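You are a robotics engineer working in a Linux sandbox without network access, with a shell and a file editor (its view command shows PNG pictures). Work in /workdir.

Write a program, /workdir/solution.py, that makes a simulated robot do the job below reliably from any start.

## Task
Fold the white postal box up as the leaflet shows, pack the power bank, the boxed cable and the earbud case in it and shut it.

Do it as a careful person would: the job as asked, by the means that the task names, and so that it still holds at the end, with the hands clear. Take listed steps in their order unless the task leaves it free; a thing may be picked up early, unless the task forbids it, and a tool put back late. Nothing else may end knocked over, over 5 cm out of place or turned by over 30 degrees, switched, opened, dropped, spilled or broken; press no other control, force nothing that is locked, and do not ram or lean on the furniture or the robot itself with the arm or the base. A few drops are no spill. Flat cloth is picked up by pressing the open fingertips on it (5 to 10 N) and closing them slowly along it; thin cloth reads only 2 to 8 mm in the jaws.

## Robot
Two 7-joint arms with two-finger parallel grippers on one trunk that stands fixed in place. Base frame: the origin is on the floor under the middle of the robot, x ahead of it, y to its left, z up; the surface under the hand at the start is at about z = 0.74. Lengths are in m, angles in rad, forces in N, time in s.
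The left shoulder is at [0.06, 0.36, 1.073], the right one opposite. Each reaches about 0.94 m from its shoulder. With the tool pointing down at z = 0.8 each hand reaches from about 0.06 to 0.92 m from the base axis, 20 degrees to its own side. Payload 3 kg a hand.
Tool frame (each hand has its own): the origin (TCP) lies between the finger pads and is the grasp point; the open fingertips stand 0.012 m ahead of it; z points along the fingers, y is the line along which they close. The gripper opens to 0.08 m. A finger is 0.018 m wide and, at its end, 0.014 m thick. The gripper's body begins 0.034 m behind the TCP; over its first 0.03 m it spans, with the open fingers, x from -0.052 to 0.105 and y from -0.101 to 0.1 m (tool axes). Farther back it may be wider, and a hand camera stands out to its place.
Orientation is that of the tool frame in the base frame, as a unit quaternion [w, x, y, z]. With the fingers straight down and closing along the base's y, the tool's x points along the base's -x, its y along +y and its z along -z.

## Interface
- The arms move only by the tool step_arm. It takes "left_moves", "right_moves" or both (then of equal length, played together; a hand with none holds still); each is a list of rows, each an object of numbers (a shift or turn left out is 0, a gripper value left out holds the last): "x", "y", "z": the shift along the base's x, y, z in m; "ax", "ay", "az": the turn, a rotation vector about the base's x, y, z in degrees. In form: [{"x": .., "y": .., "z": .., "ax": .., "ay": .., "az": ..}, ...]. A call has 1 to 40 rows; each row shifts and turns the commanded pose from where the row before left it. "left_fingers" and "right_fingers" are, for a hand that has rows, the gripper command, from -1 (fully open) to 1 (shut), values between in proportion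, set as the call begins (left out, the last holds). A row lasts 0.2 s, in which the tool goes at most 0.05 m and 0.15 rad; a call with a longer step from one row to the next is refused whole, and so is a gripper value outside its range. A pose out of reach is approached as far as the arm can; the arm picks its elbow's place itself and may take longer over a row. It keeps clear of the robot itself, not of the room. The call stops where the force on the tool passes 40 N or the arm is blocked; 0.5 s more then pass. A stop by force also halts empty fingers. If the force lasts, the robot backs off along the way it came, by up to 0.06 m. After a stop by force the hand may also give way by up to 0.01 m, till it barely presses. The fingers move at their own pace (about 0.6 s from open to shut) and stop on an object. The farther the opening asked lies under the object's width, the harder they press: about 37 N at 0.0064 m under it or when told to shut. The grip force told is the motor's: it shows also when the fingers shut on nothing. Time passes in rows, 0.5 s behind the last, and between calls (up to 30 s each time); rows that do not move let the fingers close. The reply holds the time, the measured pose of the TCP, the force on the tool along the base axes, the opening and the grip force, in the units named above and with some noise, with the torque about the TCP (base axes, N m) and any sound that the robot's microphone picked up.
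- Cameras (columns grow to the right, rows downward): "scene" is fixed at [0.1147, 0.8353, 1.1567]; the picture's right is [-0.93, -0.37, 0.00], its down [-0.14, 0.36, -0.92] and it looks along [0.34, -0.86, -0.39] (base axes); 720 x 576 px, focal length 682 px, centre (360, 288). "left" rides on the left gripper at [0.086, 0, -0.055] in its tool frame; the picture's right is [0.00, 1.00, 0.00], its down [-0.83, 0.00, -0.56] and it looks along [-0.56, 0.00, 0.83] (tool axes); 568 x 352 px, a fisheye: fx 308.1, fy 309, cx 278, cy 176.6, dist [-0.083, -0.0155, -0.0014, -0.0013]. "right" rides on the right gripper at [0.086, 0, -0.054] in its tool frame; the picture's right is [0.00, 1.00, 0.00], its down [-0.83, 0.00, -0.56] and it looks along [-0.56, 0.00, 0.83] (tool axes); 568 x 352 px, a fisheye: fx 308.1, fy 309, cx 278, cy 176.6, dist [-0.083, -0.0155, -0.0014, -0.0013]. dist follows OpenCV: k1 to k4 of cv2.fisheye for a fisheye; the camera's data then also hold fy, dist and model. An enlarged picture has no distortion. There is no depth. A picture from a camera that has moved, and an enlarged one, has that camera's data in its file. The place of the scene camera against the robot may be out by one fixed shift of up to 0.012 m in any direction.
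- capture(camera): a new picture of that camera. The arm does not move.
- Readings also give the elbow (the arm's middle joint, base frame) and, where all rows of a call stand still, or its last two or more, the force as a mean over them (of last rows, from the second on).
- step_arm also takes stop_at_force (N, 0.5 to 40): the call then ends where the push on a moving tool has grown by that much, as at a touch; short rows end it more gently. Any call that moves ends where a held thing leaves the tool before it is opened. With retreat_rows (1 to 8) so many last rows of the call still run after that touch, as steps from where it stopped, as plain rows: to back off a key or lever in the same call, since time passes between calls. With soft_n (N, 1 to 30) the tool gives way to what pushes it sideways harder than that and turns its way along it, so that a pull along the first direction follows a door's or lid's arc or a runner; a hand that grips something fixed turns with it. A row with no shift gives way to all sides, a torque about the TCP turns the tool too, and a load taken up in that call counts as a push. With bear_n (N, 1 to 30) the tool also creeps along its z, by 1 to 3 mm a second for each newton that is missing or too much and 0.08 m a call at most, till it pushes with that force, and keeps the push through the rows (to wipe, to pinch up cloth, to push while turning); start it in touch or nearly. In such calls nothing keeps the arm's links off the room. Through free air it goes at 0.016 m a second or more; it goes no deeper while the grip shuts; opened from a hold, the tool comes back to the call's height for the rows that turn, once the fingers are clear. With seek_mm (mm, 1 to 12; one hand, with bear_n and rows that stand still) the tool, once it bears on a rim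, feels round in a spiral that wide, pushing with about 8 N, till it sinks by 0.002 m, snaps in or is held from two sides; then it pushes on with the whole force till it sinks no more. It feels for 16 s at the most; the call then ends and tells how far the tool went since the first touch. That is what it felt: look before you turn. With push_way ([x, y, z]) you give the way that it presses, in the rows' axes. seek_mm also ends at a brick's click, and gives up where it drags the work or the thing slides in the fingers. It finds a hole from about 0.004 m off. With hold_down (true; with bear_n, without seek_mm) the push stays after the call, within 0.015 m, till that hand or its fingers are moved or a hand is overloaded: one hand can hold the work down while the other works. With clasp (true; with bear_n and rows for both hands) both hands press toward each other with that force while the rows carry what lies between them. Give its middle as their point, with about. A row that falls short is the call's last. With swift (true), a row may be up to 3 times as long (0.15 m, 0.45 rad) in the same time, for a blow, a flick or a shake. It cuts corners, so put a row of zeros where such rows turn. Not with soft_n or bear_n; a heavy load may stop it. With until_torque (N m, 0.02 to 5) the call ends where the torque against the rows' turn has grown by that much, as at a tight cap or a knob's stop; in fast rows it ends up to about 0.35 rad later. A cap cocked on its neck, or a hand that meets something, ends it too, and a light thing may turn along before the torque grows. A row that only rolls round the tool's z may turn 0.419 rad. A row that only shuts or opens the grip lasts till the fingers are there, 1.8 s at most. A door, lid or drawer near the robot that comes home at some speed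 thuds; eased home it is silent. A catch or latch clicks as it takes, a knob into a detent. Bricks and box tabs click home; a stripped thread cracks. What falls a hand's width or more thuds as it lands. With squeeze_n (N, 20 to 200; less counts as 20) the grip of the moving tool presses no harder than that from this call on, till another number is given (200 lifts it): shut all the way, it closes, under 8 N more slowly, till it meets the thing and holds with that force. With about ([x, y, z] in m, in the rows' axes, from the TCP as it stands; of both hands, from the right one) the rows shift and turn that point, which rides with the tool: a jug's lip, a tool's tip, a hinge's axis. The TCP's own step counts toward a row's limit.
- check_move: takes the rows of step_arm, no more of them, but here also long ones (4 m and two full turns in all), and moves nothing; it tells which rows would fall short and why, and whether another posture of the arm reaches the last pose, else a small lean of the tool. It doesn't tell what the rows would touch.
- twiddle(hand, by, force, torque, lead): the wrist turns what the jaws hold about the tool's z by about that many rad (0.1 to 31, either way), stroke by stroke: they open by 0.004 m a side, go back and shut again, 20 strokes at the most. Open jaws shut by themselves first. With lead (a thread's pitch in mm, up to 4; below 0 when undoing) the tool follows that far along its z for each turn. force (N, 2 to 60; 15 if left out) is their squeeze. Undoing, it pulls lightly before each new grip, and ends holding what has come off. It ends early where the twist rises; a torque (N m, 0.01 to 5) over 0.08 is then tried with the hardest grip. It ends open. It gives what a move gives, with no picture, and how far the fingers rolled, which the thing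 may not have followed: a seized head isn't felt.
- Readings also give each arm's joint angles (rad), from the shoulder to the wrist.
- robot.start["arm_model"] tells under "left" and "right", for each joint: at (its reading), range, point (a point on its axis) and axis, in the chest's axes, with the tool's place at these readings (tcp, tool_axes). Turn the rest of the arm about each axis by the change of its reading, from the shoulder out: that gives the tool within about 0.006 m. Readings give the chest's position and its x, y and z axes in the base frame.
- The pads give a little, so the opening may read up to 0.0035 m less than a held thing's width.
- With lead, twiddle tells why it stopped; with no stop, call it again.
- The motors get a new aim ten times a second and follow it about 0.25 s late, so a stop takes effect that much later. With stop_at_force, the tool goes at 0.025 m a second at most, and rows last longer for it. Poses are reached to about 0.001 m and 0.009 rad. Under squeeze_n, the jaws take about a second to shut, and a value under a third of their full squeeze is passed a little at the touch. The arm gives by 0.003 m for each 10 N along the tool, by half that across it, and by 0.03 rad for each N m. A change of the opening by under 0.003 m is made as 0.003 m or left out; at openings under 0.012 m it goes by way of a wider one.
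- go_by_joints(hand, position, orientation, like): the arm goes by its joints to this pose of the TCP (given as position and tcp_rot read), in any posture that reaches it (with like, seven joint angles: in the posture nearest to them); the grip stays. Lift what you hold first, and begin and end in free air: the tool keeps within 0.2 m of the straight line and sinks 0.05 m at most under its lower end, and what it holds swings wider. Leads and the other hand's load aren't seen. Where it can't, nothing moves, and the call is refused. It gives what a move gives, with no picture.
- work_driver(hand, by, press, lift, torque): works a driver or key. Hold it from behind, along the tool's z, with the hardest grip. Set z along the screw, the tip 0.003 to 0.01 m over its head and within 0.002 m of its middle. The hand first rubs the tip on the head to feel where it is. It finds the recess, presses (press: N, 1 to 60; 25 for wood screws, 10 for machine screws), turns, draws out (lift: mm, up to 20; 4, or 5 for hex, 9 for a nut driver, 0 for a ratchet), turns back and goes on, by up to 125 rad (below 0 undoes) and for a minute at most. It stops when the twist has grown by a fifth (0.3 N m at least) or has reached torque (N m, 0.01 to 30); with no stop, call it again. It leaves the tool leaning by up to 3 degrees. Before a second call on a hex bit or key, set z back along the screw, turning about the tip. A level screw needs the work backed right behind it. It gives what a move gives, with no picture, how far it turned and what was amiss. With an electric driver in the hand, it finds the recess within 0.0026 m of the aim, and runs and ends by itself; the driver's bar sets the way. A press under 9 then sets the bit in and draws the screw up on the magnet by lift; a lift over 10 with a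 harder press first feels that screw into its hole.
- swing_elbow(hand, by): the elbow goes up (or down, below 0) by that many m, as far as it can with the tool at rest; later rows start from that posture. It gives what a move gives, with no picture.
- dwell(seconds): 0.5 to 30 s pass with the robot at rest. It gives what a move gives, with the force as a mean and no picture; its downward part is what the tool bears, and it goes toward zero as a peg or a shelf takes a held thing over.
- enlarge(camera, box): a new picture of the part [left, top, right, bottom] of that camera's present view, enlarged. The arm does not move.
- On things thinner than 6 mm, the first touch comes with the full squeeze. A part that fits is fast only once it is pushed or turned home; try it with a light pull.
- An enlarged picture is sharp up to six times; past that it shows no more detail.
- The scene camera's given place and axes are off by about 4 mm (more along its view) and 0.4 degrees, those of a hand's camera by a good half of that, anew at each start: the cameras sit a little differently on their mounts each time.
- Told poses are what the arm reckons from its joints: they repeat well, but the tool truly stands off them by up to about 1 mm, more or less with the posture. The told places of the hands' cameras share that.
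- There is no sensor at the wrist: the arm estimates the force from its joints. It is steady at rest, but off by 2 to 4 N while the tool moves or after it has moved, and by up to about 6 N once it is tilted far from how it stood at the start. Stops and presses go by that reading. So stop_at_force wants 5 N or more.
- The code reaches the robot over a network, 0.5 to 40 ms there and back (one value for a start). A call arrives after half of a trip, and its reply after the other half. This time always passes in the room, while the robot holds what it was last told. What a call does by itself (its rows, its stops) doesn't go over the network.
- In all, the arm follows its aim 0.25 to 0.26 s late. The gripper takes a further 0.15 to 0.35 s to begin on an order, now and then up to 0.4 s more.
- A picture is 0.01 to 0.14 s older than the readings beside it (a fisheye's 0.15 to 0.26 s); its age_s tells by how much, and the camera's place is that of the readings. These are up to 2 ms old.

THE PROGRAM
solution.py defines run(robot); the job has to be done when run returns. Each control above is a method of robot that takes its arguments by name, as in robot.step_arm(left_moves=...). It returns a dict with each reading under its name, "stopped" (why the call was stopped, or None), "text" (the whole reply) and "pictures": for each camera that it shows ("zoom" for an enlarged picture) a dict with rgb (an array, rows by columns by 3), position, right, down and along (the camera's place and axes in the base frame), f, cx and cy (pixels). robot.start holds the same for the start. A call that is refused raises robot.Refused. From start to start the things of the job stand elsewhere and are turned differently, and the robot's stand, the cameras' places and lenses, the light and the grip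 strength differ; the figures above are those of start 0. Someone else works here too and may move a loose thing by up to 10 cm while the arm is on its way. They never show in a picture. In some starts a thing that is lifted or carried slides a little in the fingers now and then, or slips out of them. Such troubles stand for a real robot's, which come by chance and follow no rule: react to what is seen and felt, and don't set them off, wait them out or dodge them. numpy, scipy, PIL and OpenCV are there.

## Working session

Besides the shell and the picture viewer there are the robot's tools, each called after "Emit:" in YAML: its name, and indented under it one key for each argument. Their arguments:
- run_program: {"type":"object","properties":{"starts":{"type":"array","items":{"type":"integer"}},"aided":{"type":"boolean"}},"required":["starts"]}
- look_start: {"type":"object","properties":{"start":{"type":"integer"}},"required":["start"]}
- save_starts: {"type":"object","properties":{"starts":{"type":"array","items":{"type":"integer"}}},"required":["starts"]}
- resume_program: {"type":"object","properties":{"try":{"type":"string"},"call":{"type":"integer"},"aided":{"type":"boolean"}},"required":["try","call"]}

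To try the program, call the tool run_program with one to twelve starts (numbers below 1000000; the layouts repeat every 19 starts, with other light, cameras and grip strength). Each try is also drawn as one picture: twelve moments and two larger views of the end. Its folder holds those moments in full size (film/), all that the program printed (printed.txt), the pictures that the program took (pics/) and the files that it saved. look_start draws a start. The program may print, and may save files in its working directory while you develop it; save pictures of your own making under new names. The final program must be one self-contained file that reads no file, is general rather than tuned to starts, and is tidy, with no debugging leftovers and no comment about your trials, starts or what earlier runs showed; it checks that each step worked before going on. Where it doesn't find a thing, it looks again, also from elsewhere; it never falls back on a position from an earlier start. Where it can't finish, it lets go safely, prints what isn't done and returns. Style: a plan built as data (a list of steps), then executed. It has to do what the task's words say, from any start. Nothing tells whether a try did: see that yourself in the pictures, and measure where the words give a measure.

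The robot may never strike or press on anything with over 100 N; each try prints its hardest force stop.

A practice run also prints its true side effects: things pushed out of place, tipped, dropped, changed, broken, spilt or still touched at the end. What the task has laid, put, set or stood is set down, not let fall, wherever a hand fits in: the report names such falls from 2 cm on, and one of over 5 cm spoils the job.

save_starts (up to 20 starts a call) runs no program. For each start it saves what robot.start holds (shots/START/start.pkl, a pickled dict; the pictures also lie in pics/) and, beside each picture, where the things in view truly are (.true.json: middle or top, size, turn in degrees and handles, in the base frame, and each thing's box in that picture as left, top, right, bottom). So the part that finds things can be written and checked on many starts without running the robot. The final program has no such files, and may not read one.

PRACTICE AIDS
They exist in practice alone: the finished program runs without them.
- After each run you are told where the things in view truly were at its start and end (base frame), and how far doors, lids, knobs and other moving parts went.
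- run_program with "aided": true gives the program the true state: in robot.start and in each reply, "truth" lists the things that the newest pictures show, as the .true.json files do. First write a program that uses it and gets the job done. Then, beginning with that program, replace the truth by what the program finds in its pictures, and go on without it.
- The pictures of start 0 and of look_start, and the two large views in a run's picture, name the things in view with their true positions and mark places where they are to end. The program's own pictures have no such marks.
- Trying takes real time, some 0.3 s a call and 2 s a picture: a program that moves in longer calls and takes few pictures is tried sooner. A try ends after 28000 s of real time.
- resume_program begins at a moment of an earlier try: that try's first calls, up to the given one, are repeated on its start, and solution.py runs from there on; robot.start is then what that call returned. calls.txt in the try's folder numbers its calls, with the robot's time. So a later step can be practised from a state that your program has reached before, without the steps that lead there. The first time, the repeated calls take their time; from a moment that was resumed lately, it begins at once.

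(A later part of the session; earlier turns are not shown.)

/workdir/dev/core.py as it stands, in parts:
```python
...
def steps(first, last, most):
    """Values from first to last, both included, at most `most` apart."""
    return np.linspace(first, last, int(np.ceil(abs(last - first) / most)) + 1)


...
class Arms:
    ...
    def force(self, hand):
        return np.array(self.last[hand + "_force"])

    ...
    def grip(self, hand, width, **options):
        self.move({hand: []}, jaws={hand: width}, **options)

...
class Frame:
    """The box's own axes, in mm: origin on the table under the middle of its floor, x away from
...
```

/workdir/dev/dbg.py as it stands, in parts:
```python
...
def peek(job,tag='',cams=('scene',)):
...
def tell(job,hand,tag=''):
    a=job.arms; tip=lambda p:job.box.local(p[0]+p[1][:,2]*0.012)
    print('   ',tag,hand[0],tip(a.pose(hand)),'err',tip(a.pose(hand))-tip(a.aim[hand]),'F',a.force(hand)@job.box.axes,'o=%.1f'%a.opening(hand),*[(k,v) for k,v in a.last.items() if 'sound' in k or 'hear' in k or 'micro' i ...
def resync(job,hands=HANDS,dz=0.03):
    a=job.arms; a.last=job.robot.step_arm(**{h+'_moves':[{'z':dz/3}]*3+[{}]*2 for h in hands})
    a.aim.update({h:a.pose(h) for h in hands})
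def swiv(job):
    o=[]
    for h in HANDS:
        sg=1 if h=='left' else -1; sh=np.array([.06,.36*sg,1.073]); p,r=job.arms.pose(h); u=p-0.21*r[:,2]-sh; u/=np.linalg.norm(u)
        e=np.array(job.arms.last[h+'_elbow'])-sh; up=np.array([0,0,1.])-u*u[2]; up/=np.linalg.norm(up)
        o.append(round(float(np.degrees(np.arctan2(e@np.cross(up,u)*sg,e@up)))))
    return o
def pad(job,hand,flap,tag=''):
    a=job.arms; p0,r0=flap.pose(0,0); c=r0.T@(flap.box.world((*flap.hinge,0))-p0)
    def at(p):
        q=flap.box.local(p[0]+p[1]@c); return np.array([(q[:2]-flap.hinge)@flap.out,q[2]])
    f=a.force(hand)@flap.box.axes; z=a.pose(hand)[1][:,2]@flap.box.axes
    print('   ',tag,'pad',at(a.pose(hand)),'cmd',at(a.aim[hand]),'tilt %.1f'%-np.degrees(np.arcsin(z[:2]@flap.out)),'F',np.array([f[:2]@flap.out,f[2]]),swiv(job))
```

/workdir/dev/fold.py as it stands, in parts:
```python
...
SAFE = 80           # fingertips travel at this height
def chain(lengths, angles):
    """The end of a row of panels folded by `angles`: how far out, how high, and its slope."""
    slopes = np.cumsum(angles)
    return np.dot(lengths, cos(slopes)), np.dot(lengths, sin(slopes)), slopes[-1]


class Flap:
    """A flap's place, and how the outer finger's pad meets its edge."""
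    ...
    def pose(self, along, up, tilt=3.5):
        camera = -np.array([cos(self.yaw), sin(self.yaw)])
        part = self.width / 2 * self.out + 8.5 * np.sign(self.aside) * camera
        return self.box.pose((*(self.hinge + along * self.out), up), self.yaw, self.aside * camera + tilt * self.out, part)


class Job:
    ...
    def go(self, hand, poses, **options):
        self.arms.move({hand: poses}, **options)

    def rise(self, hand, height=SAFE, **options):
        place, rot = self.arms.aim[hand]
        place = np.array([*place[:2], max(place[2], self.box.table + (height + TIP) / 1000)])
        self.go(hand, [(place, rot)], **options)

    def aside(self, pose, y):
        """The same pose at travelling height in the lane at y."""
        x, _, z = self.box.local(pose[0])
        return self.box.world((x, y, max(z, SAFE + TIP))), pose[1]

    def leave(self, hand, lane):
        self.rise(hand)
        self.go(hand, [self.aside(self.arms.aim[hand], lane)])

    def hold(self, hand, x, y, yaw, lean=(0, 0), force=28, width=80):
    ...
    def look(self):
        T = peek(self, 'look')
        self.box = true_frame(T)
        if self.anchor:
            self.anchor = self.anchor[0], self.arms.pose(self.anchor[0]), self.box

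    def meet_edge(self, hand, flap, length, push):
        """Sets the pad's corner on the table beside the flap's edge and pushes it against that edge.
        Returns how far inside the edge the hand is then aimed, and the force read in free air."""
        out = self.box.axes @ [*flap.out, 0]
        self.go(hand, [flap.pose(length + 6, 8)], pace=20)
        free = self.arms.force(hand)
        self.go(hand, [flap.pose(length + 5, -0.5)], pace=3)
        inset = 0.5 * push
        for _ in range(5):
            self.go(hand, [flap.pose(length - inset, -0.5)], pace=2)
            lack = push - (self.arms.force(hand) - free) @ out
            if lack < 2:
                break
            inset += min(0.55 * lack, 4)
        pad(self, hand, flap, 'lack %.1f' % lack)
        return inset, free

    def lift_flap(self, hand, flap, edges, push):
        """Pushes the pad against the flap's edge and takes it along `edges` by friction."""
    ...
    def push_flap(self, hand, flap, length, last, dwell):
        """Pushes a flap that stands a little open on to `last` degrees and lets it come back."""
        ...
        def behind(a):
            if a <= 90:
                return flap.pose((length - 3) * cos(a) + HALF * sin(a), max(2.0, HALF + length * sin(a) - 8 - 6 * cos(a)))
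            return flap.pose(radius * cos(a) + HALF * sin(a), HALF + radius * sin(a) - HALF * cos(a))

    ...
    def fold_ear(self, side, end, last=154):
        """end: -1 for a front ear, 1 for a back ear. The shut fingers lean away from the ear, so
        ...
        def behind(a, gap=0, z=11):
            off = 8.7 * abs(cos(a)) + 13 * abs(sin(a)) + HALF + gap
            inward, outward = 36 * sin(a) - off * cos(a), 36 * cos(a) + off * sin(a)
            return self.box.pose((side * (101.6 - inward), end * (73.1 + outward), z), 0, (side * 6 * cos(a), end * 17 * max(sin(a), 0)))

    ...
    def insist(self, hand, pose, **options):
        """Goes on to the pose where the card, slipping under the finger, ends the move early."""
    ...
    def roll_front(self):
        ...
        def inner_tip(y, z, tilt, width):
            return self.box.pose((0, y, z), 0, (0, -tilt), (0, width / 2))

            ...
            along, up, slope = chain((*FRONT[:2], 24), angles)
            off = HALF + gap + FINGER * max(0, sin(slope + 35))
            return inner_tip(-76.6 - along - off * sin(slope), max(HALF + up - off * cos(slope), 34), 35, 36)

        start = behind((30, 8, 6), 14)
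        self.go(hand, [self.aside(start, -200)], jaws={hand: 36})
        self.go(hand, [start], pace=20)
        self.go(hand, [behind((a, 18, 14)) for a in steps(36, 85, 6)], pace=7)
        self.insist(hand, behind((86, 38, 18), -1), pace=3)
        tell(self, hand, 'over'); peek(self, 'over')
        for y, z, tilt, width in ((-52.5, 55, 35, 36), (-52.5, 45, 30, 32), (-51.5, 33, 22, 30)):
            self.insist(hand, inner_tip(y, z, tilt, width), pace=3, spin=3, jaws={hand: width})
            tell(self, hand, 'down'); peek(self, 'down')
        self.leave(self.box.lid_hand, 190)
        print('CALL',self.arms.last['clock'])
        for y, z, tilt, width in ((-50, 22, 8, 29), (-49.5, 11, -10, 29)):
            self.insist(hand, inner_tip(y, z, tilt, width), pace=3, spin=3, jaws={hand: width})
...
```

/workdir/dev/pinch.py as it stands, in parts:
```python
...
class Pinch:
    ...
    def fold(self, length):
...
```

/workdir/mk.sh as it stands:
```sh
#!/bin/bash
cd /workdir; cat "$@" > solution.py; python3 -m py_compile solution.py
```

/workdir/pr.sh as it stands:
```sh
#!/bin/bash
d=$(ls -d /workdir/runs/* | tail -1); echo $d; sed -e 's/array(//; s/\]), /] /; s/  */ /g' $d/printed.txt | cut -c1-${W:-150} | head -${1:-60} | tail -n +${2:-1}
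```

View /workdir/pics/leaf.png

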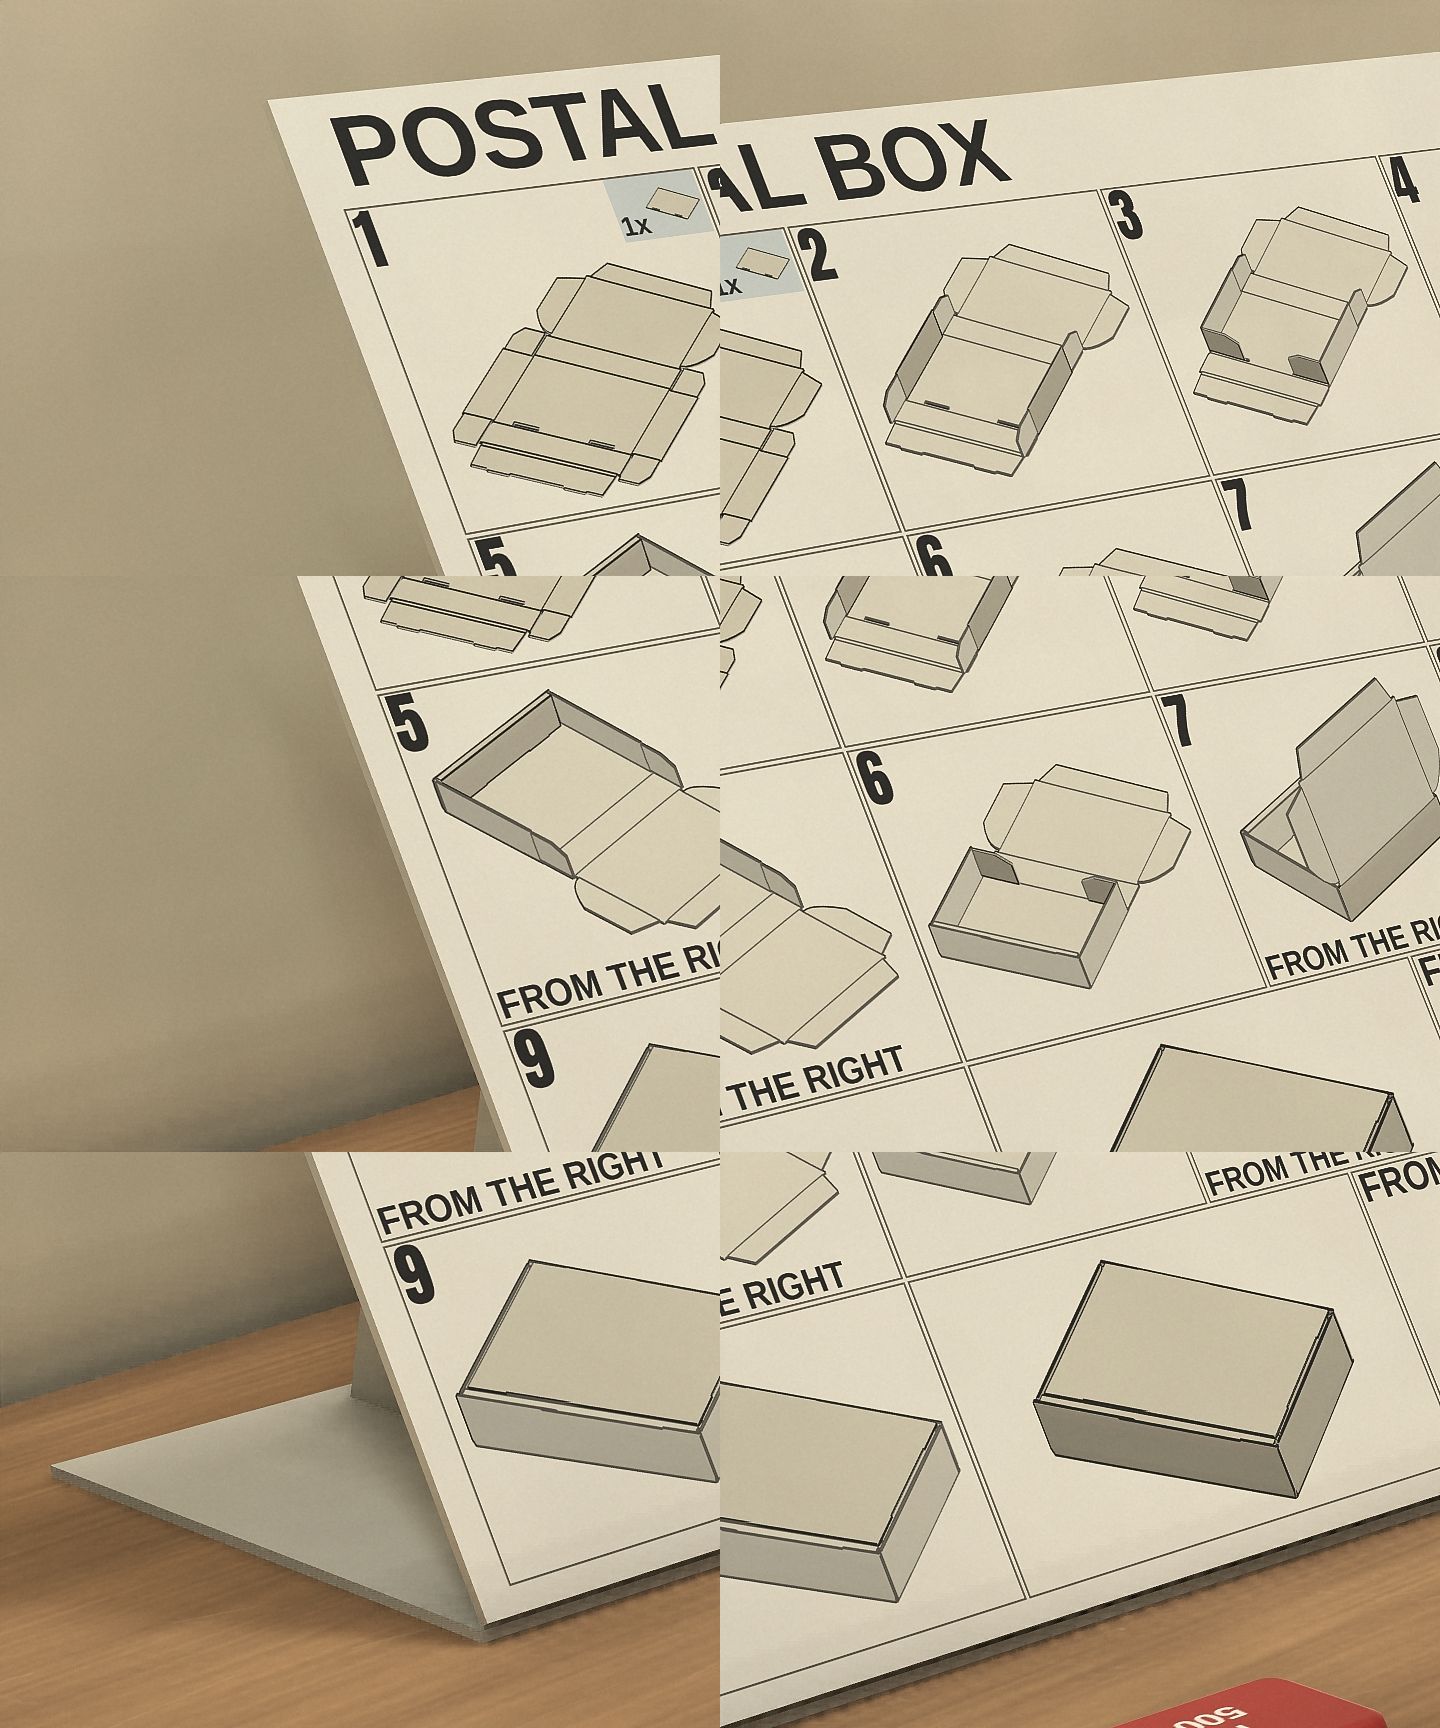

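```bash
cd /workdir && tail -3 runs/055_start5/calls.txt; python3 - <<'E'
s=open('dev/fold.py').read()
a=s.index("        self.insist(hand, behind((86, 38, 18), -1), pace=3)")
s=s[:a]+'''        for y, z, tilt, width in ((-46, 66, 35, 36), (-54, 58, 35, 36), (-53, 50, 32, 33), (-50.5, 38, 28, 32)):
            self.insist(hand, inner_tip(y, z, tilt, width), pace=3, spin=3, jaws={hand: width})
            tell(self, hand, 'down'); peek(self, 'down')
        self.leave(self.box.lid_hand, 190)
        for y, z, tilt, width in ((-50, 22, 8, 29), (-49.5, 11, -10, 29)):
            self.insist(hand, inner_tip(y, z, tilt, width), pace=3, spin=3, jaws={hand: width})
            tell(self, hand, 'down'); peek(self, 'down')
        for width in (23, 17, 0):
            self.insist(hand, self.box.pose((0, -81, 15), 0, (0, 10), (0, -max(width, 13) / 2)), pace=3, spin=3, jaws={hand: width})
            tell(self, hand, 'pinch'); peek(self, 'pinch')
        self.insist(hand, self.box.pose((0, -73.2, 12), 0), pace=3, spin=3)
        self.insist(hand, self.box.pose((0, -73.2, 0), 0), pace=2, squeeze_n=20)
        tell(self, hand, 'level'); peek(self, 'level')
        self.arms.grip(hand, 40, squeeze_n=200)
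        self.rise(hand)
        peek(self, 'open')

    def fold_wing(self, side):
        hand = self.box.lid_hand
        flap = Flap(self.box, (97 * side, 222), (side, 0), -90, 22)
        above = flap.pose(43, SAFE)
        self.go(hand, [self.aside(above, 290), above], jaws={hand: 80})
        self.lift_flap(hand, flap, [chain([37], [a]) for a in steps(0, 60, 5)], 16)
        self.look()
        self.push_flap(hand, Flap(self.box, (97 * side, 226), (side, 0), -90, 20), 37, 160, 10)
        self.leave(hand, 290)

    def fold_flap(self):
        hand = self.box.lid_hand
        flap = Flap(self.box, (-12, 264.6), (0, 1), 0, 22, 60)
        above = flap.pose(43, SAFE)
        self.go(hand, [self.aside(above, 340), above], jaws={hand: 60})
        self.lift_flap(hand, flap, [chain([37], [a]) for a in steps(0, 60, 5)], 21)
        self.look()
        self.push_flap(hand, Flap(self.box, (-14, 264.6), (0, 1), 0, 20, 60), 37, 165, 15)
        self.leave(hand, 340)
'''
open('dev/fold.py','w').write(s)
E
cat > dev/e22.py <<'E'

def run(robot):
    j=Job(robot); b=j.box=Frame(0.452,0.05,2.257); W,L=b.front_hand,b.lid_hand
    j.rise(W); j.leave(W,-100); j.look(); b=j.box
    j.hold(L,0,250,-90,(0,20),force=22); j.look()
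    for s in (1,-1):
        j.fold_ear(s,1); peek(j,'ear')
    j.leave(W,0); j.leave(L,300); j.look(); b=j.box
    j.go(W,[b.pose((0,60,SAFE),90)])
    j.hold(W,0,178,90,(0,-14),force=30,width=70); j.look(); print('CALL',j.arms.last['clock'],j.box.x,j.box.y,j.box.yaw)
    for s in (1,-1):
        j.fold_wing(s); j.look()
    print('CALL',j.arms.last['clock'],j.box.x,j.box.y,j.box.yaw)
E
./mk.sh dev/core.py dev/dbg.py dev/fold.py dev/e22.py
```

```text
156 233.4 s capture
157 235.8 s step_arm
158 235.8 s capture
```

Emit:
resume_program:
  try: "055_start5"
  call: 157
  aided: true

```text
start 5: the program crashed; ended at 247 s after 10 calls; force stops 1, the hardest at 40 N; side effects: post box lid is still touched; picture: runs/056_start5/film.png
truly, at the start (base frame, m): white postal box middle [0.451, 0.046, 0.741], turned 2.0 degrees; power bank middle [0.5, 0.49, 0.75], turned 94.0 degrees; white postal box inside top [0.451, 0.047, 0.743], turned 2.0 degrees; boxed cable middle [0.575, -0.237, 0.75], turned 54.0 degrees; earbud case middle [0.457, -0.36, 0.75], turned -166.0 degrees; white postal box right lid wing middle [0.558, 0.246, 0.741], turned to 0.0 degrees (shut 90.0, open 0.0); box leaflet middle [0.844, 0.251, 0.873], turned -95.0 degrees; white postal box inner wall middle [0.457, -0.105, 0.741], turned to 0.0 degrees (shut 90.0, open 0.0); white postal box right back ear middle [0.572, 0.149, 0.741], turned to 0.0 degrees (shut 90.0, open 0.0); white postal box wall top middle [0.456, -0.079, 0.741], turned to -0.0 degrees (shut 90.0, open 0.0); white postal box right front ear middle [0.579, -0.052, 0.741], turned to -0.0 degrees (shut 90.0, open 0.0); white postal box front wall middle [0.455, -0.054, 0.741], turned to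 -0.0 degrees (shut 90.0, open 0.0); white postal box lid middle [0.444, 0.239, 0.741], turned to 0.0 degrees (shut 90.0, open 0.0); white postal box lid flap middle [0.441, 0.328, 0.741], turned to 0.0 degrees (shut 90.0, open 0.0); white postal box back wall middle [0.448, 0.145, 0.741], turned to -0.0 degrees (shut 90.0, open 0.0); white postal box right side middle [0.575, 0.05, 0.741], turned to 0.0 degrees (shut 90.0, open 0.0)
truly, at the end (base frame, m): white postal box middle [0.452, 0.05, 0.742], turned 2.0 degrees; power bank middle [0.5, 0.49, 0.75], turned 94.0 degrees; white postal box inside top [0.452, 0.052, 0.743], turned 2.0 degrees; boxed cable middle [0.575, -0.237, 0.75], turned 54.0 degrees; earbud case middle [0.457, -0.36, 0.75], turned -166.0 degrees; white postal box lid flap middle [0.44, 0.333, 0.742], turned to 0.1 degrees (shut 90.0, open 0.0); white postal box right back ear middle [0.558, 0.152, 0.764], turned to -18.0 degrees (shut 90.0, open 0.0); white postal box lid middle [0.444, 0.243, 0.741], turned to 0.0 degrees (shut 90.0, open 0.0); white postal box right side middle [0.554, 0.054, 0.764], turned to 88.9 degrees (shut 90.0, open 0.0); white postal box right lid wing middle [0.558, 0.25, 0.742], turned to 0.1 degrees (shut 90.0, open 0.0); white postal box left lid wing middle [0.33, 0.241, 0.742], turned to 0.1 degrees (shut 90.0, open 0.0); white postal box back wall middle [0.448, 0.149, 0.742], turned to -0.0 degrees (shut 90.0, open 0.0); white postal box right front ear middle [0.528, -0.021, 0.765], turned to 89.6 degrees (shut 90.0, open 0.0); white postal box left back ear middle [0.334, 0.14, 0.764], turned to -30.4 degrees (shut 90.0, open 0.0); white postal box inner wall middle [0.455, -0.02, 0.765], turned to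 97.3 degrees (shut 90.0, open 0.0); white postal box wall top middle [0.455, -0.024, 0.787], turned to 81.7 degrees (shut 90.0, open 0.0)
truly, parts that move: white postal box right lid wing turns from 90 (shut) to 0 (open) degrees: 0 at the start, 0 to 0.1 on the way, 0.1 at the end; white postal box inner wall turns from 90 (shut) to 0 (open) degrees: 0 at the start, 0 to 110.1 on the way, 97.3 at the end; white postal box right back ear turns from 90 (shut) to 0 (open) degrees: 0 at the start, -18 to 0 on the way, -18 at the end; white postal box wall top turns from 90 (shut) to 0 (open) degrees: -0 at the start, -0 to 82.1 on the way, 81.7 at the end; white postal box right front ear turns from 90 (shut) to 0 (open) degrees: -0 at the start, -0 to 89.6 on the way, 89.6 at the end; white postal box front wall turns from 90 (shut) to 0 (open) degrees: -0 at the start, -0 to 90 on the way, 89.4 at the end; white postal box lid turns from 90 (shut) to 0 (open) degrees: 0 at the start, 0 to 0.1 on the way, 0 at the end; white postal box lid flap turns from 90 (shut) to 0 (open) degrees: 0 at the start, 0 to 0.1 on the way, 0.1 at the end
  ## look t=238 (array([0., 0., 1.]), 2.0, 0) wtop=82 fwall=89 iwall=97 lfear=90 rfear=90 lside=92
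    hold l [ -1.  250.    5.8] err [-0.2 -0.   6.4] F [-3.1 -0.8 24.7] o=79.9
  ## look t=243 (array([0.2, 0.3, 2. ]), 2.0, 0) wtop=82 fwall=89 iwall=97 lfear=90 rfear=90 lside=92 rside=89
Traceback (most recent call last):
  File "solution.py", line 428, in run
    j.fold_ear(s,1); peek(j,'ear')
    ~~~~~~~~~~^^^^^
  File "solution.py", line 326, in fold_ear
    self.go(hand, [behind(-40, 4)], pace=25)
    ~~~~~~~^^^^^^^^^^^^^^^^^^^^^^^^^^^^^^^^^
  File "solution.py", line 209, in go
    self.arms.move({hand: poses}, **options)
    ~~~~~~~~~~~~~~^^^^^^^^^^^^^^^^^^^^^^^^^^
  File "solution.py", line 85, in move
    raise Failed("the arm stopped: %s" % trouble)
<run_path>.Failed: the arm stopped: stopped in row 3 (right hand): the force on the tool passed its limit at 40 N (the readings are from after the stop); the commanded pose is now the measured one
```

```bash
cd /workdir && ./pr.sh 24
```

```text
/workdir/runs/056_start5
 ## look t=238 ([0., 0., 1.] 2.0, 0) wtop=82 fwall=89 iwall=97 lfear=90 rfear=90 lside=92
 hold l [ -1. 250. 5.8] err [-0.2 -0. 6.4] F [-3.1 -0.8 24.7] o=79.9
 ## look t=243 ([0.2, 0.3, 2. ] 2.0, 0) wtop=82 fwall=89 iwall=97 lfear=90 rfear=90 lside=92 rside=89
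Traceback (most recent call last):
 File "solution.py", line 428, in run
 j.fold_ear(s,1); peek(j,'ear')
 ~~~~~~~~~~^^^^^
 File "solution.py", line 326, in fold_ear
 self.go(hand, [behind(-40, 4)], pace=25)
 ~~~~~~~^^^^^^^^^^^^^^^^^^^^^^^^^^^^^^^^^
 File "solution.py", line 209, in go
 self.arms.move({hand: poses}, **options)
 ~~~~~~~~~~~~~~^^^^^^^^^^^^^^^^^^^^^^^^^^
 File "solution.py", line 85, in move
 raise Failed("the arm stopped: %s" % trouble)
<run_path>.Failed: the arm stopped: stopped in row 3 (right hand): the force on the tool passed its limit at 40 N (the readings are from after the sto
```

```bash
cd /workdir && ls runs/056_start5/film runs/056_start5/pics; tail -4 runs/056_start5/calls.txt; python3 -c "
from PIL import Image
im=Image.open('runs/056_start5/film.png'); print(im.size); w,h=im.size; im.crop((0,int(h*0.58),w,h)).resize((1200,int(1200*h*0.42/w))).save('pics/t.png')"
```

```text
runs/056_start5/film:
00_225s.png
01_225s.png
02_237s.png
03_237s.png
04_237s.png
05_238s.png
06_238s.png
07_243s.png
08_243s.png
09_243s.png
10_247s.png
11_247s.png

runs/056_start5/pics:
197_scene.json
197_scene.png
201_scene.json
201_scene.png
164 243.3 s step_arm
165 243.3 s capture
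166 245.3 s step_arm
167 246.8 s step_arm
(1280, 1000)
```

View /workdir/pics/t.png

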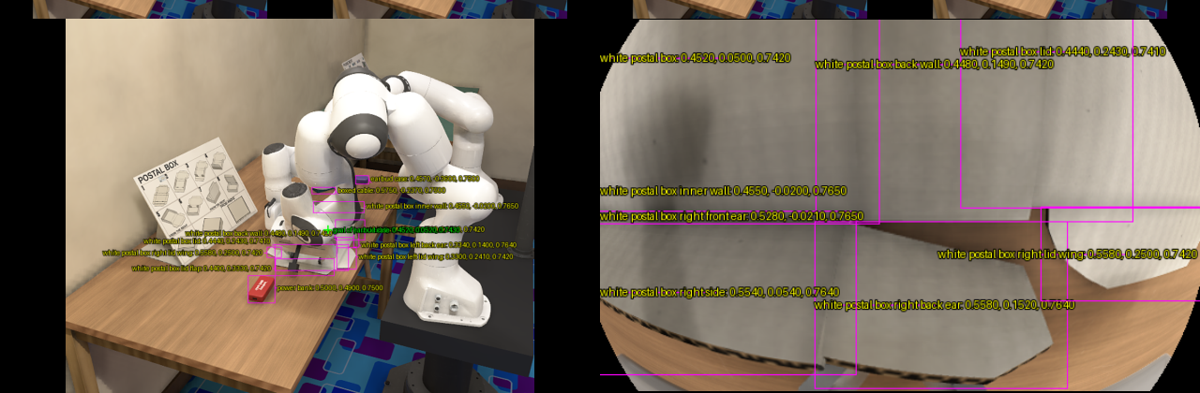

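View /workdir/runs/056_start5/film/11_247s.png

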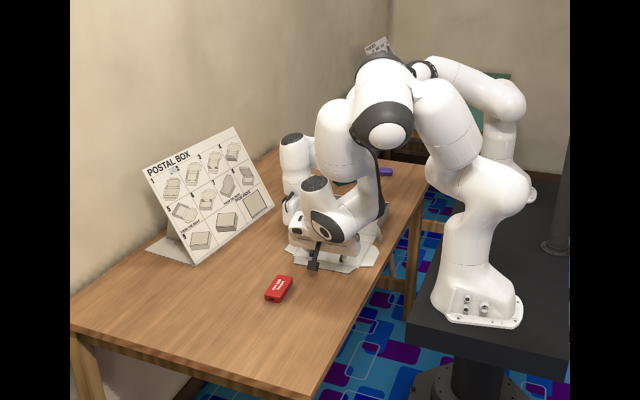

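```bash
cd /workdir && cat > dev/e23.py <<'E'

def run(robot):
    j=Job(robot); b=j.box=Frame(0.452,0.05,2.257); W,L=b.front_hand,b.lid_hand
    tell(j,W,'start'); tell(j,L); print(swiv(j))
    for k in range(9):
        p,r=j.arms.aim[W]
        try: j.go(W,[(p-[0,0,0.008],r)],stop_at_force=10)
        except Failed as e: print(e); tell(j,W); print(j.arms.last['right_wrist_torque']); break
        tell(j,W)
    j.robot.capture(camera='scene');peek(j,'',('zoom',))
E
./mk.sh dev/core.py dev/dbg.py dev/fold.py dev/e23.py
```

```text
(no output)
```

Emit:
resume_program:
  try: "056_start5"
  call: 166
  aided: true

```text
start 5: the program ran to its end; ended at 254 s after 12 calls; force stops 0; side effects: post box lid is still touched; picture: runs/057_start5/film.png
truly, at the start (base frame, m): white postal box middle [0.451, 0.046, 0.741], turned 2.0 degrees; power bank middle [0.5, 0.49, 0.75], turned 94.0 degrees; white postal box inside top [0.451, 0.047, 0.743], turned 2.0 degrees; boxed cable middle [0.575, -0.237, 0.75], turned 54.0 degrees; earbud case middle [0.457, -0.36, 0.75], turned -166.0 degrees; white postal box right lid wing middle [0.558, 0.246, 0.741], turned to 0.0 degrees (shut 90.0, open 0.0); box leaflet middle [0.844, 0.251, 0.873], turned -95.0 degrees; white postal box inner wall middle [0.457, -0.105, 0.741], turned to 0.0 degrees (shut 90.0, open 0.0); white postal box right back ear middle [0.572, 0.149, 0.741], turned to 0.0 degrees (shut 90.0, open 0.0); white postal box wall top middle [0.456, -0.079, 0.741], turned to -0.0 degrees (shut 90.0, open 0.0); white postal box right front ear middle [0.579, -0.052, 0.741], turned to -0.0 degrees (shut 90.0, open 0.0); white postal box front wall middle [0.455, -0.054,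 0.741], turned to -0.0 degrees (shut 90.0, open 0.0); white postal box lid middle [0.444, 0.239, 0.741], turned to 0.0 degrees (shut 90.0, open 0.0); white postal box lid flap middle [0.441, 0.328, 0.741], turned to 0.0 degrees (shut 90.0, open 0.0); white postal box back wall middle [0.448, 0.145, 0.741], turned to -0.0 degrees (shut 90.0, open 0.0); white postal box right side middle [0.575, 0.05, 0.741], turned to 0.0 degrees (shut 90.0, open 0.0)
truly, at the end (base frame, m): white postal box middle [0.452, 0.05, 0.742], turned 2.0 degrees; power bank middle [0.5, 0.49, 0.75], turned 94.0 degrees; white postal box inside top [0.452, 0.052, 0.743], turned 2.0 degrees; boxed cable middle [0.575, -0.237, 0.75], turned 54.0 degrees; earbud case middle [0.457, -0.36, 0.75], turned -166.0 degrees; white postal box lid flap middle [0.44, 0.333, 0.742], turned to 0.1 degrees (shut 90.0, open 0.0); white postal box right back ear middle [0.557, 0.152, 0.764], turned to -18.0 degrees (shut 90.0, open 0.0); white postal box lid middle [0.444, 0.243, 0.741], turned to 0.0 degrees (shut 90.0, open 0.0); white postal box right side middle [0.554, 0.054, 0.764], turned to 88.9 degrees (shut 90.0, open 0.0); white postal box right lid wing middle [0.558, 0.25, 0.742], turned to 0.1 degrees (shut 90.0, open 0.0); white postal box left lid wing middle [0.33, 0.241, 0.742], turned to 0.1 degrees (shut 90.0, open 0.0); white postal box back wall middle [0.448, 0.149, 0.742], turned to -0.0 degrees (shut 90.0, open 0.0); white postal box right front ear middle [0.528, -0.021, 0.765], turned to 89.6 degrees (shut 90.0, open 0.0); white postal box left back ear middle [0.334, 0.14, 0.764], turned to -30.4 degrees (shut 90.0, open 0.0); white postal box inner wall middle [0.454, -0.02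, 0.765], turned to 97.3 degrees (shut 90.0, open 0.0); white postal box wall top middle [0.455, -0.024, 0.787], turned to 81.7 degrees (shut 90.0, open 0.0)
truly, parts that move: white postal box right lid wing turns from 90 (shut) to 0 (open) degrees: 0 at the start, 0 to 0.1 on the way, 0.1 at the end; white postal box inner wall turns from 90 (shut) to 0 (open) degrees: 0 at the start, 0 to 97.3 on the way, 97.3 at the end; white postal box right back ear turns from 90 (shut) to 0 (open) degrees: 0 at the start, -18 to 0 on the way, -18 at the end; white postal box wall top turns from 90 (shut) to 0 (open) degrees: -0 at the start, -0 to 81.7 on the way, 81.7 at the end; white postal box right front ear turns from 90 (shut) to 0 (open) degrees: -0 at the start, -0 to 89.6 on the way, 89.6 at the end; white postal box front wall turns from 90 (shut) to 0 (open) degrees: -0 at the start, -0 to 89.4 on the way, 89.4 at the end; white postal box lid turns from 90 (shut) to 0 (open) degrees: 0 at the start, 0 to 0 on the way, 0 at the end; white postal box lid flap turns from 90 (shut) to 0 (open) degrees: 0 at the start, 0 to 0.1 on the way, 0.1 at the end
    start r [138.7  85.1  68.6] err [0. 0. 0.] F [ 1.  -1.3 -0.6] o=0.0
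     l [ -1.2 249.9   5.9] err [0. 0. 0.] F [-1.7  0.8 24.3] o=79.9
[33, 41]
     r [138.9  85.2  60.6] err [ 0.2  0.1 -0. ] F [ 0.6 -0.1 -1.6] o=0.0
     r [138.4  84.6  53.2] err [-0.2 -0.5  0.6] F [-0.4 -0.5  0.2] o=0.0
     r [138.4  84.5  44.9] err [-0.2 -0.6  0.3] F [-1.1  0.9  0.2] o=0.0
     r [139.   85.4  36.7] err [0.3 0.3 0.1] F [ 1.2 -0.3 -0.5] o=0.0
     r [138.9  84.7  28.9] err [ 0.2 -0.4  0.3] F [ 1.3 -1.3 -0.5] o=0.0
     r [138.4  84.7  21.4] err [-0.2 -0.4  0.8] F [-0.1  0.1  0.4] o=0.0
     r [138.5  85.5  12.9] err [-0.2  0.4  0.3] F [ 1.2 -0.5 -1.9] o=0.0
     r [139.   85.4   4.9] err [0.3 0.3 0.3] F [ 0.8 -0.7 -1.6] o=0.0
the arm stopped: stopped in row 1 (right hand): the force on the tool changed by as much as was asked; the commanded pose now lies on the row's line, as far along as the tool got
     r [138.9  85.2   1.2] err [0. 0. 0.] F [1.6 0.9 0.4] o=0.0
[-0.01, 0.33, 0.08]
  ##  t=254 (array([0., 0., 2.]), 2.0, 0) rbear=-18 rside=89 rfear=90 lbear=-30 iwall=97 wtop=82
```

```bash
cd /workdir && sed -i 's/j.rise(W); j.leave(W,-100)/resync(j,(W,),0.07); j.leave(W,-100)/' dev/e22.py && ./mk.sh dev/core.py dev/dbg.py dev/fold.py dev/e22.py
```

```text
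(no output)
```

Emit:
resume_program:
  try: "055_start5"
  call: 157
  aided: true

```text
start 5: the program crashed; ended at 335 s after 56 calls; force stops 1, the hardest at 40 N; side effects: post box lid is still touched; picture: runs/058_start5/film.png
truly, at the start (base frame, m): white postal box middle [0.451, 0.046, 0.741], turned 2.0 degrees; power bank middle [0.5, 0.49, 0.75], turned 94.0 degrees; white postal box inside top [0.451, 0.047, 0.743], turned 2.0 degrees; boxed cable middle [0.575, -0.237, 0.75], turned 54.0 degrees; earbud case middle [0.457, -0.36, 0.75], turned -166.0 degrees; white postal box right lid wing middle [0.558, 0.246, 0.741], turned to 0.0 degrees (shut 90.0, open 0.0); box leaflet middle [0.844, 0.251, 0.873], turned -95.0 degrees; white postal box inner wall middle [0.457, -0.105, 0.741], turned to 0.0 degrees (shut 90.0, open 0.0); white postal box right back ear middle [0.572, 0.149, 0.741], turned to 0.0 degrees (shut 90.0, open 0.0); white postal box wall top middle [0.456, -0.079, 0.741], turned to -0.0 degrees (shut 90.0, open 0.0); white postal box right front ear middle [0.579, -0.052, 0.741], turned to -0.0 degrees (shut 90.0, open 0.0); white postal box front wall middle [0.455, -0.054, 0.741], turned to -0.0 degrees (shut 90.0, open 0.0); white postal box lid middle [0.444, 0.239, 0.741], turned to 0.0 degrees (shut 90.0, open 0.0); white postal box lid flap middle [0.441, 0.328, 0.741], turned to 0.0 degrees (shut 90.0, open 0.0); white postal box back wall middle [0.448, 0.145, 0.741], turned to -0.0 degrees (shut 90.0, open 0.0); white postal box right side middle [0.575, 0.05, 0.741], turned to 0.0 degrees (shut 90.0, open 0.0)
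truly, at the end (base frame, m): white postal box middle [0.451, 0.051, 0.742], turned 3.0 degrees; power bank middle [0.5, 0.49, 0.75], turned 94.0 degrees; white postal box inside top [0.451, 0.053, 0.743], turned 3.0 degrees; boxed cable middle [0.575, -0.237, 0.75], turned 54.0 degrees; white postal box lid middle [0.441, 0.244, 0.741], turned to 0.0 degrees (shut 90.0, open 0.0); white postal box left lid wing middle [0.327, 0.241, 0.742], turned to 0.1 degrees (shut 90.0, open 0.0); white postal box back wall middle [0.446, 0.15, 0.742], turned to -0.0 degrees (shut 90.0, open 0.0); white postal box right lid wing middle [0.537, 0.252, 0.759], turned to 94.7 degrees (shut 90.0, open 0.0); white postal box lid flap middle [0.437, 0.333, 0.742], turned to 0.1 degrees (shut 90.0, open 0.0); white postal box right back ear middle [0.524, 0.127, 0.764], turned to 91.2 degrees (shut 90.0, open 0.0); white postal box left back ear middle [0.372, 0.12, 0.763], turned to 90.9 degrees (shut 90.0, open 0.0); white postal box right side middle [0.553, 0.056, 0.764], turned to 88.9 degrees (shut 90.0, open 0.0); white postal box left side middle [0.35, 0.046, 0.764], turned to 91.6 degrees (shut 90.0, open 0.0); white postal box inner wall middle [0.455, -0.019, 0.765], turned to 97.3 degrees (shut 90.0, open 0.0); white postal box wall top middle [0.455, -0.022, 0.787], turned to 81.7 degrees (shut 90.0, open 0.0); white postal box right front ear middle [0.528, -0.019, 0.765], turned to 89.6 degrees (shut 90.0, open 0.0)
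truly, parts that move: white postal box right lid wing turns from 90 (shut) to 0 (open) degrees: 0 at the start, 0 to 158.7 on the way, 94.7 at the end; white postal box inner wall turns from 90 (shut) to 0 (open) degrees: 0 at the start, 0 to 97.3 on the way, 97.3 at the end; white postal box right back ear turns from 90 (shut) to 0 (open) degrees: 0 at the start, -18 to 155.5 on the way, 91.2 at the end; white postal box wall top turns from 90 (shut) to 0 (open) degrees: -0 at the start, -0 to 81.7 on the way, 81.7 at the end; white postal box right front ear turns from 90 (shut) to 0 (open) degrees: -0 at the start, -0 to 89.6 on the way, 89.6 at the end; white postal box front wall turns from 90 (shut) to 0 (open) degrees: -0 at the start, -0 to 89.4 on the way, 89.4 at the end; white postal box lid turns from 90 (shut) to 0 (open) degrees: 0 at the start, 0 to 0 on the way, 0 at the end; white postal box lid flap turns from 90 (shut) to 0 (open) degrees: 0 at the start, 0 to 0.1 on the way, 0.1 at the end
ll=97 wtop=82 fwall=89
  ## ear t=281 (array([0.2, 0.3, 2. ]), 2.0, 0) lbear=91 lside=92 rbear=91 lfear=90 wtop=82 iwall=97
  ## look t=285 (array([-0.8,  0.3,  2. ]), 2.0, 0) lside=92 lfear=90 lbear=91 wtop=82 iwall=97 fwall=89 rfear=90
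    hold r [  0.5 177.1   5.1] err [ 1.5  1.4 15.7] F [-1.4 -2.9 25.9] o=70.6
  ## look t=295 (array([0.5, 0.3, 2. ]), 2.0, 0) lbear=91 rbear=91 lside=92 rside=89 iwall=97 wtop=82 fwall=89
CALL 294.9 0.45168582462372886 0.05009210629858006 2.3117661605720694
    lack -1.5 pad [33.5  2. ] cmd [29.  -0.5] tilt 2.3 F [15.3 -0.1] [42, 55]
    up pad [14.7 33.5] cmd [10.6 27.3] tilt 1.6 F [10.4 10. ] [41, 55]
  ## up t=304 (array([-0.6,  0.9,  2. ]), 3.0, 0) rlwing=61 lbear=91 rbear=91 lside=92 rside=89 iwall=97 wtop=82 fwall=89
  ## look t=306 (array([-0.6,  0.9,  2. ]), 3.0, 0) rlwing=28 lbear=91 rbear=91 lside=92 rside=89 iwall=97 wtop=82 fwall=89
    over l [ 30.6 217.9  19.1] err [ 0.1 -0.1  1.1] F [3.2 2.1 3.2] o=79.9
  ## over t=312 (array([-0. ,  0.3,  2. ]), 3.0, 0) rlwing=158 lbear=91 rbear=91 lside=92 rside=89 iwall=97 wtop=82 fwall=89
  ## look t=327 (array([0.2, 0.3, 2. ]), 3.0, 0) rlwing=95 lbear=91 rbear=91 lside=92 rside=89 iwall=97 wtop=82 fwall=89
Traceback (most recent call last):
  File "solution.py", line 433, in run
    j.fold_wing(s); j.look()
    ~~~~~~~~~~~^^^
  File "solution.py", line 408, in fold_wing
    self.lift_flap(hand, flap, [chain([37], [a]) for a in steps(0, 60, 5)], 16)
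    ~~~~~~~~~~~~~~^^^^^^^^^^^^^^^^^^^^^^^^^^^^^^^^^^^^^^^^^^^^^^^^^^^^^^^^^^^^^
  File "solution.py", line 272, in lift_flap
    inset, free = self.meet_edge(hand, flap, length, push)
                  ~~~~~~~~~~~~~~^^^^^^^^^^^^^^^^^^^^^^^^^^
  File "solution.py", line 261, in meet_edge
    self.go(hand, [flap.pose(length - inset, -0.5)], pace=2)
    ~~~~~~~^^^^^^^^^^^^^^^^^^^^^^^^^^^^^^^^^^^^^^^^^^^^^^^^^
  File "solution.py", line 209, in go
    self.arms.move({hand: poses}, **options)
    ~~~~~~~~~~~~~~^^^^^^^^^^^^^^^^^^^^^^^^^^
  File "solution.py", line 85, in move
    raise Failed("the arm stopped: %s" % trouble)
<run_path>.Failed: the arm stopped: stopped in row 7 (left hand): the force on the tool passed its limit at 40 N (the readings are from after the stop); the commanded pose is now the measured one
```

```bash
cd /workdir && ./pr.sh 14
```

```text
/workdir/runs/058_start5
 ## look t=239 ([0., 0., 1.] 2.0, 0) wtop=82 fwall=89 iwall=97 lfear=90 rfear=90 lside=92 rbear=-18
 hold l [ -1. 250.9 5.8] err [0.1 0.9 6.4] F [-1.9 2.8 24.5] o=79.6
 ## look t=244 ([0.2, 0.3, 2. ] 2.0, 0) wtop=82 fwall=89 iwall=97 lfear=90 rfear=90 lside=92
 ear r [73. 46.9 11.5] err [ 0.6 -0.4 0.5] F [-0.9 -0.1 -1.8] o=0.0
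 ## ear over t=252 ([0.2, 0.3, 2. ] 2.0, 0) rbear=155 rside=89 rfear=90 iwall=97 wtop=82 fwall=89
 ## ear t=263 ([0.2, 0.3, 2. ] 2.0, 0) rbear=91 rside=89 rfear=90 lbear=-30 wtop=82 iwall=97
 ear r [-71.7 46.9 12.1] err [ 0.7 -0.3 1.1] F [ 0.9 -0.7 -1.4] o=0.0
 ## ear over t=271 ([0.2, 0.3, 2. ] 2.0, 0) lbear=154 lside=92 lfear=90 iwall=97 wtop=82 fwall=89
 ## ear t=281 ([0.2, 0.3, 2. ] 2.0, 0) lbear=91 lside=92 rbear=91 lfear=90 wtop=82 iwall=97
 ## look t=285 ([-0.8, 0.3, 2. ] 2.0, 0) lside=92 lfear=90 lbear=91 wtop=82 iwall=97 fwall=89 rfear=90
 hold r [ 0.5 177.1 5.1] err [ 1.5 1.4 15.7] F [-1.4 -2.9 25.9] o=70.6
 ## look t=295 ([0.5, 0.3, 2. ] 2.0, 0) lbear=91 rbear=91 lside=92 rside=89 iwall=97 wtop=82 fwall=89
CALL 294.9 0.45168582462372886 0.05009210629858006 2.3117661605720694
 lack -1.5 pad [33.5 2. ] cmd [29. -0.5] tilt 2.3 F [15.3 -0.1] [42, 55]
```

```bash
cd /workdir && tail -12 runs/058_start5/calls.txt; python3 -c "
from PIL import Image
im=Image.open('runs/058_start5/film.png'); w,h=im.size; im.crop((0,int(h*0.6),w,h)).save('pics/t.png')"
```

```text
202 307.2 s step_arm
203 312.4 s step_arm
204 312.4 s capture
205 323.0 s dwell
206 325.1 s step_arm
207 326.1 s step_arm
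208 327.0 s step_arm
209 327.0 s capture
210 330.2 s step_arm
211 331.5 s step_arm
212 332.7 s step_arm
213 334.6 s step_arm
```

View /workdir/pics/t.png

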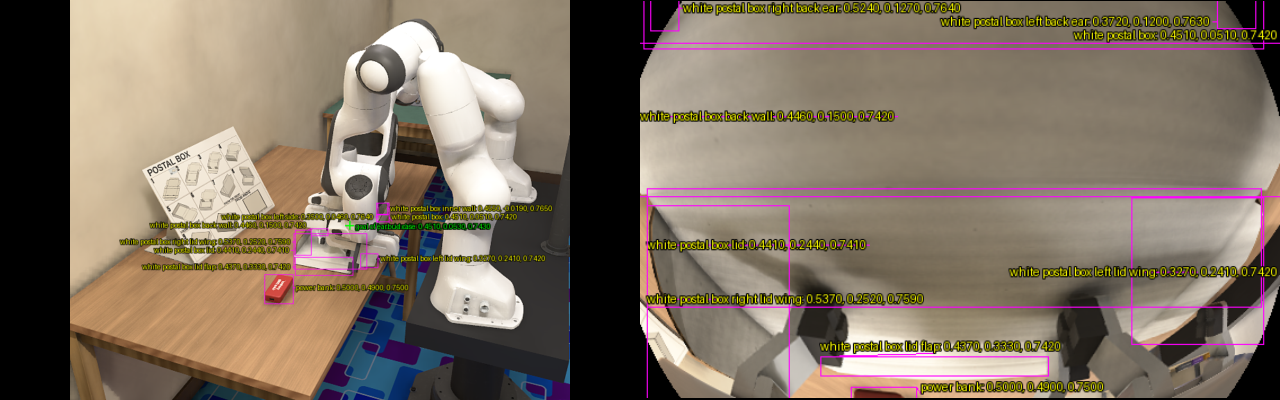

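```bash
cd /workdir && python3 - <<'E'
s=open('dev/fold.py').read()
s=s.replace("""        inset = 0.5 * push
        for _ in range(5):
            self.go(hand, [flap.pose(length - inset, -0.5)], pace=2)
            lack = push - (self.arms.force(hand) - free) @ out
            if lack < 2:
                break
            inset += min(0.55 * lack, 4)
        pad(self, hand, flap, 'lack %.1f' % lack)
""","""        inset = 2
        for _ in range(7):
            self.go(hand, [flap.pose(length - inset, -0.5)], pace=2)
            lack = push - (self.arms.force(hand) - free) @ out
            pad(self, hand, flap, 'lack %.1f' % lack)
            if lack < 2:
                break
            inset += min(0.35 * lack, 3.5)
""")
open('dev/fold.py','w').write(s)
E
cat > dev/e23.py <<'E'

def run(robot):
    j=Job(robot); b=j.box=Frame(0.4512,0.051,2.8); W,L=b.front_hand,b.lid_hand
    j.anchor=W,j.arms.pose(W),b; j.look()
    j.fold_wing(-1); j.look(); print('CALL',j.arms.last['clock'],j.box.x,j.box.y,j.box.yaw)
    resync(j,(W,),0.09); b=j.box
    j.go(W,[b.pose((22,120,SAFE),180,(20,0))])
    j.hold(W,18,170,180,(20,0),force=30,width=70); j.look()
    j.go(L,[b.pose((-60,340,SAFE),-90),b.pose((-60,340,SAFE),0)])
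    j.fold_flap(); j.look(); print('CALL',j.arms.last['clock'],j.box.x,j.box.y,j.box.yaw)
E
./mk.sh dev/core.py dev/dbg.py dev/fold.py dev/e23.py
```

```text
(no output)
```

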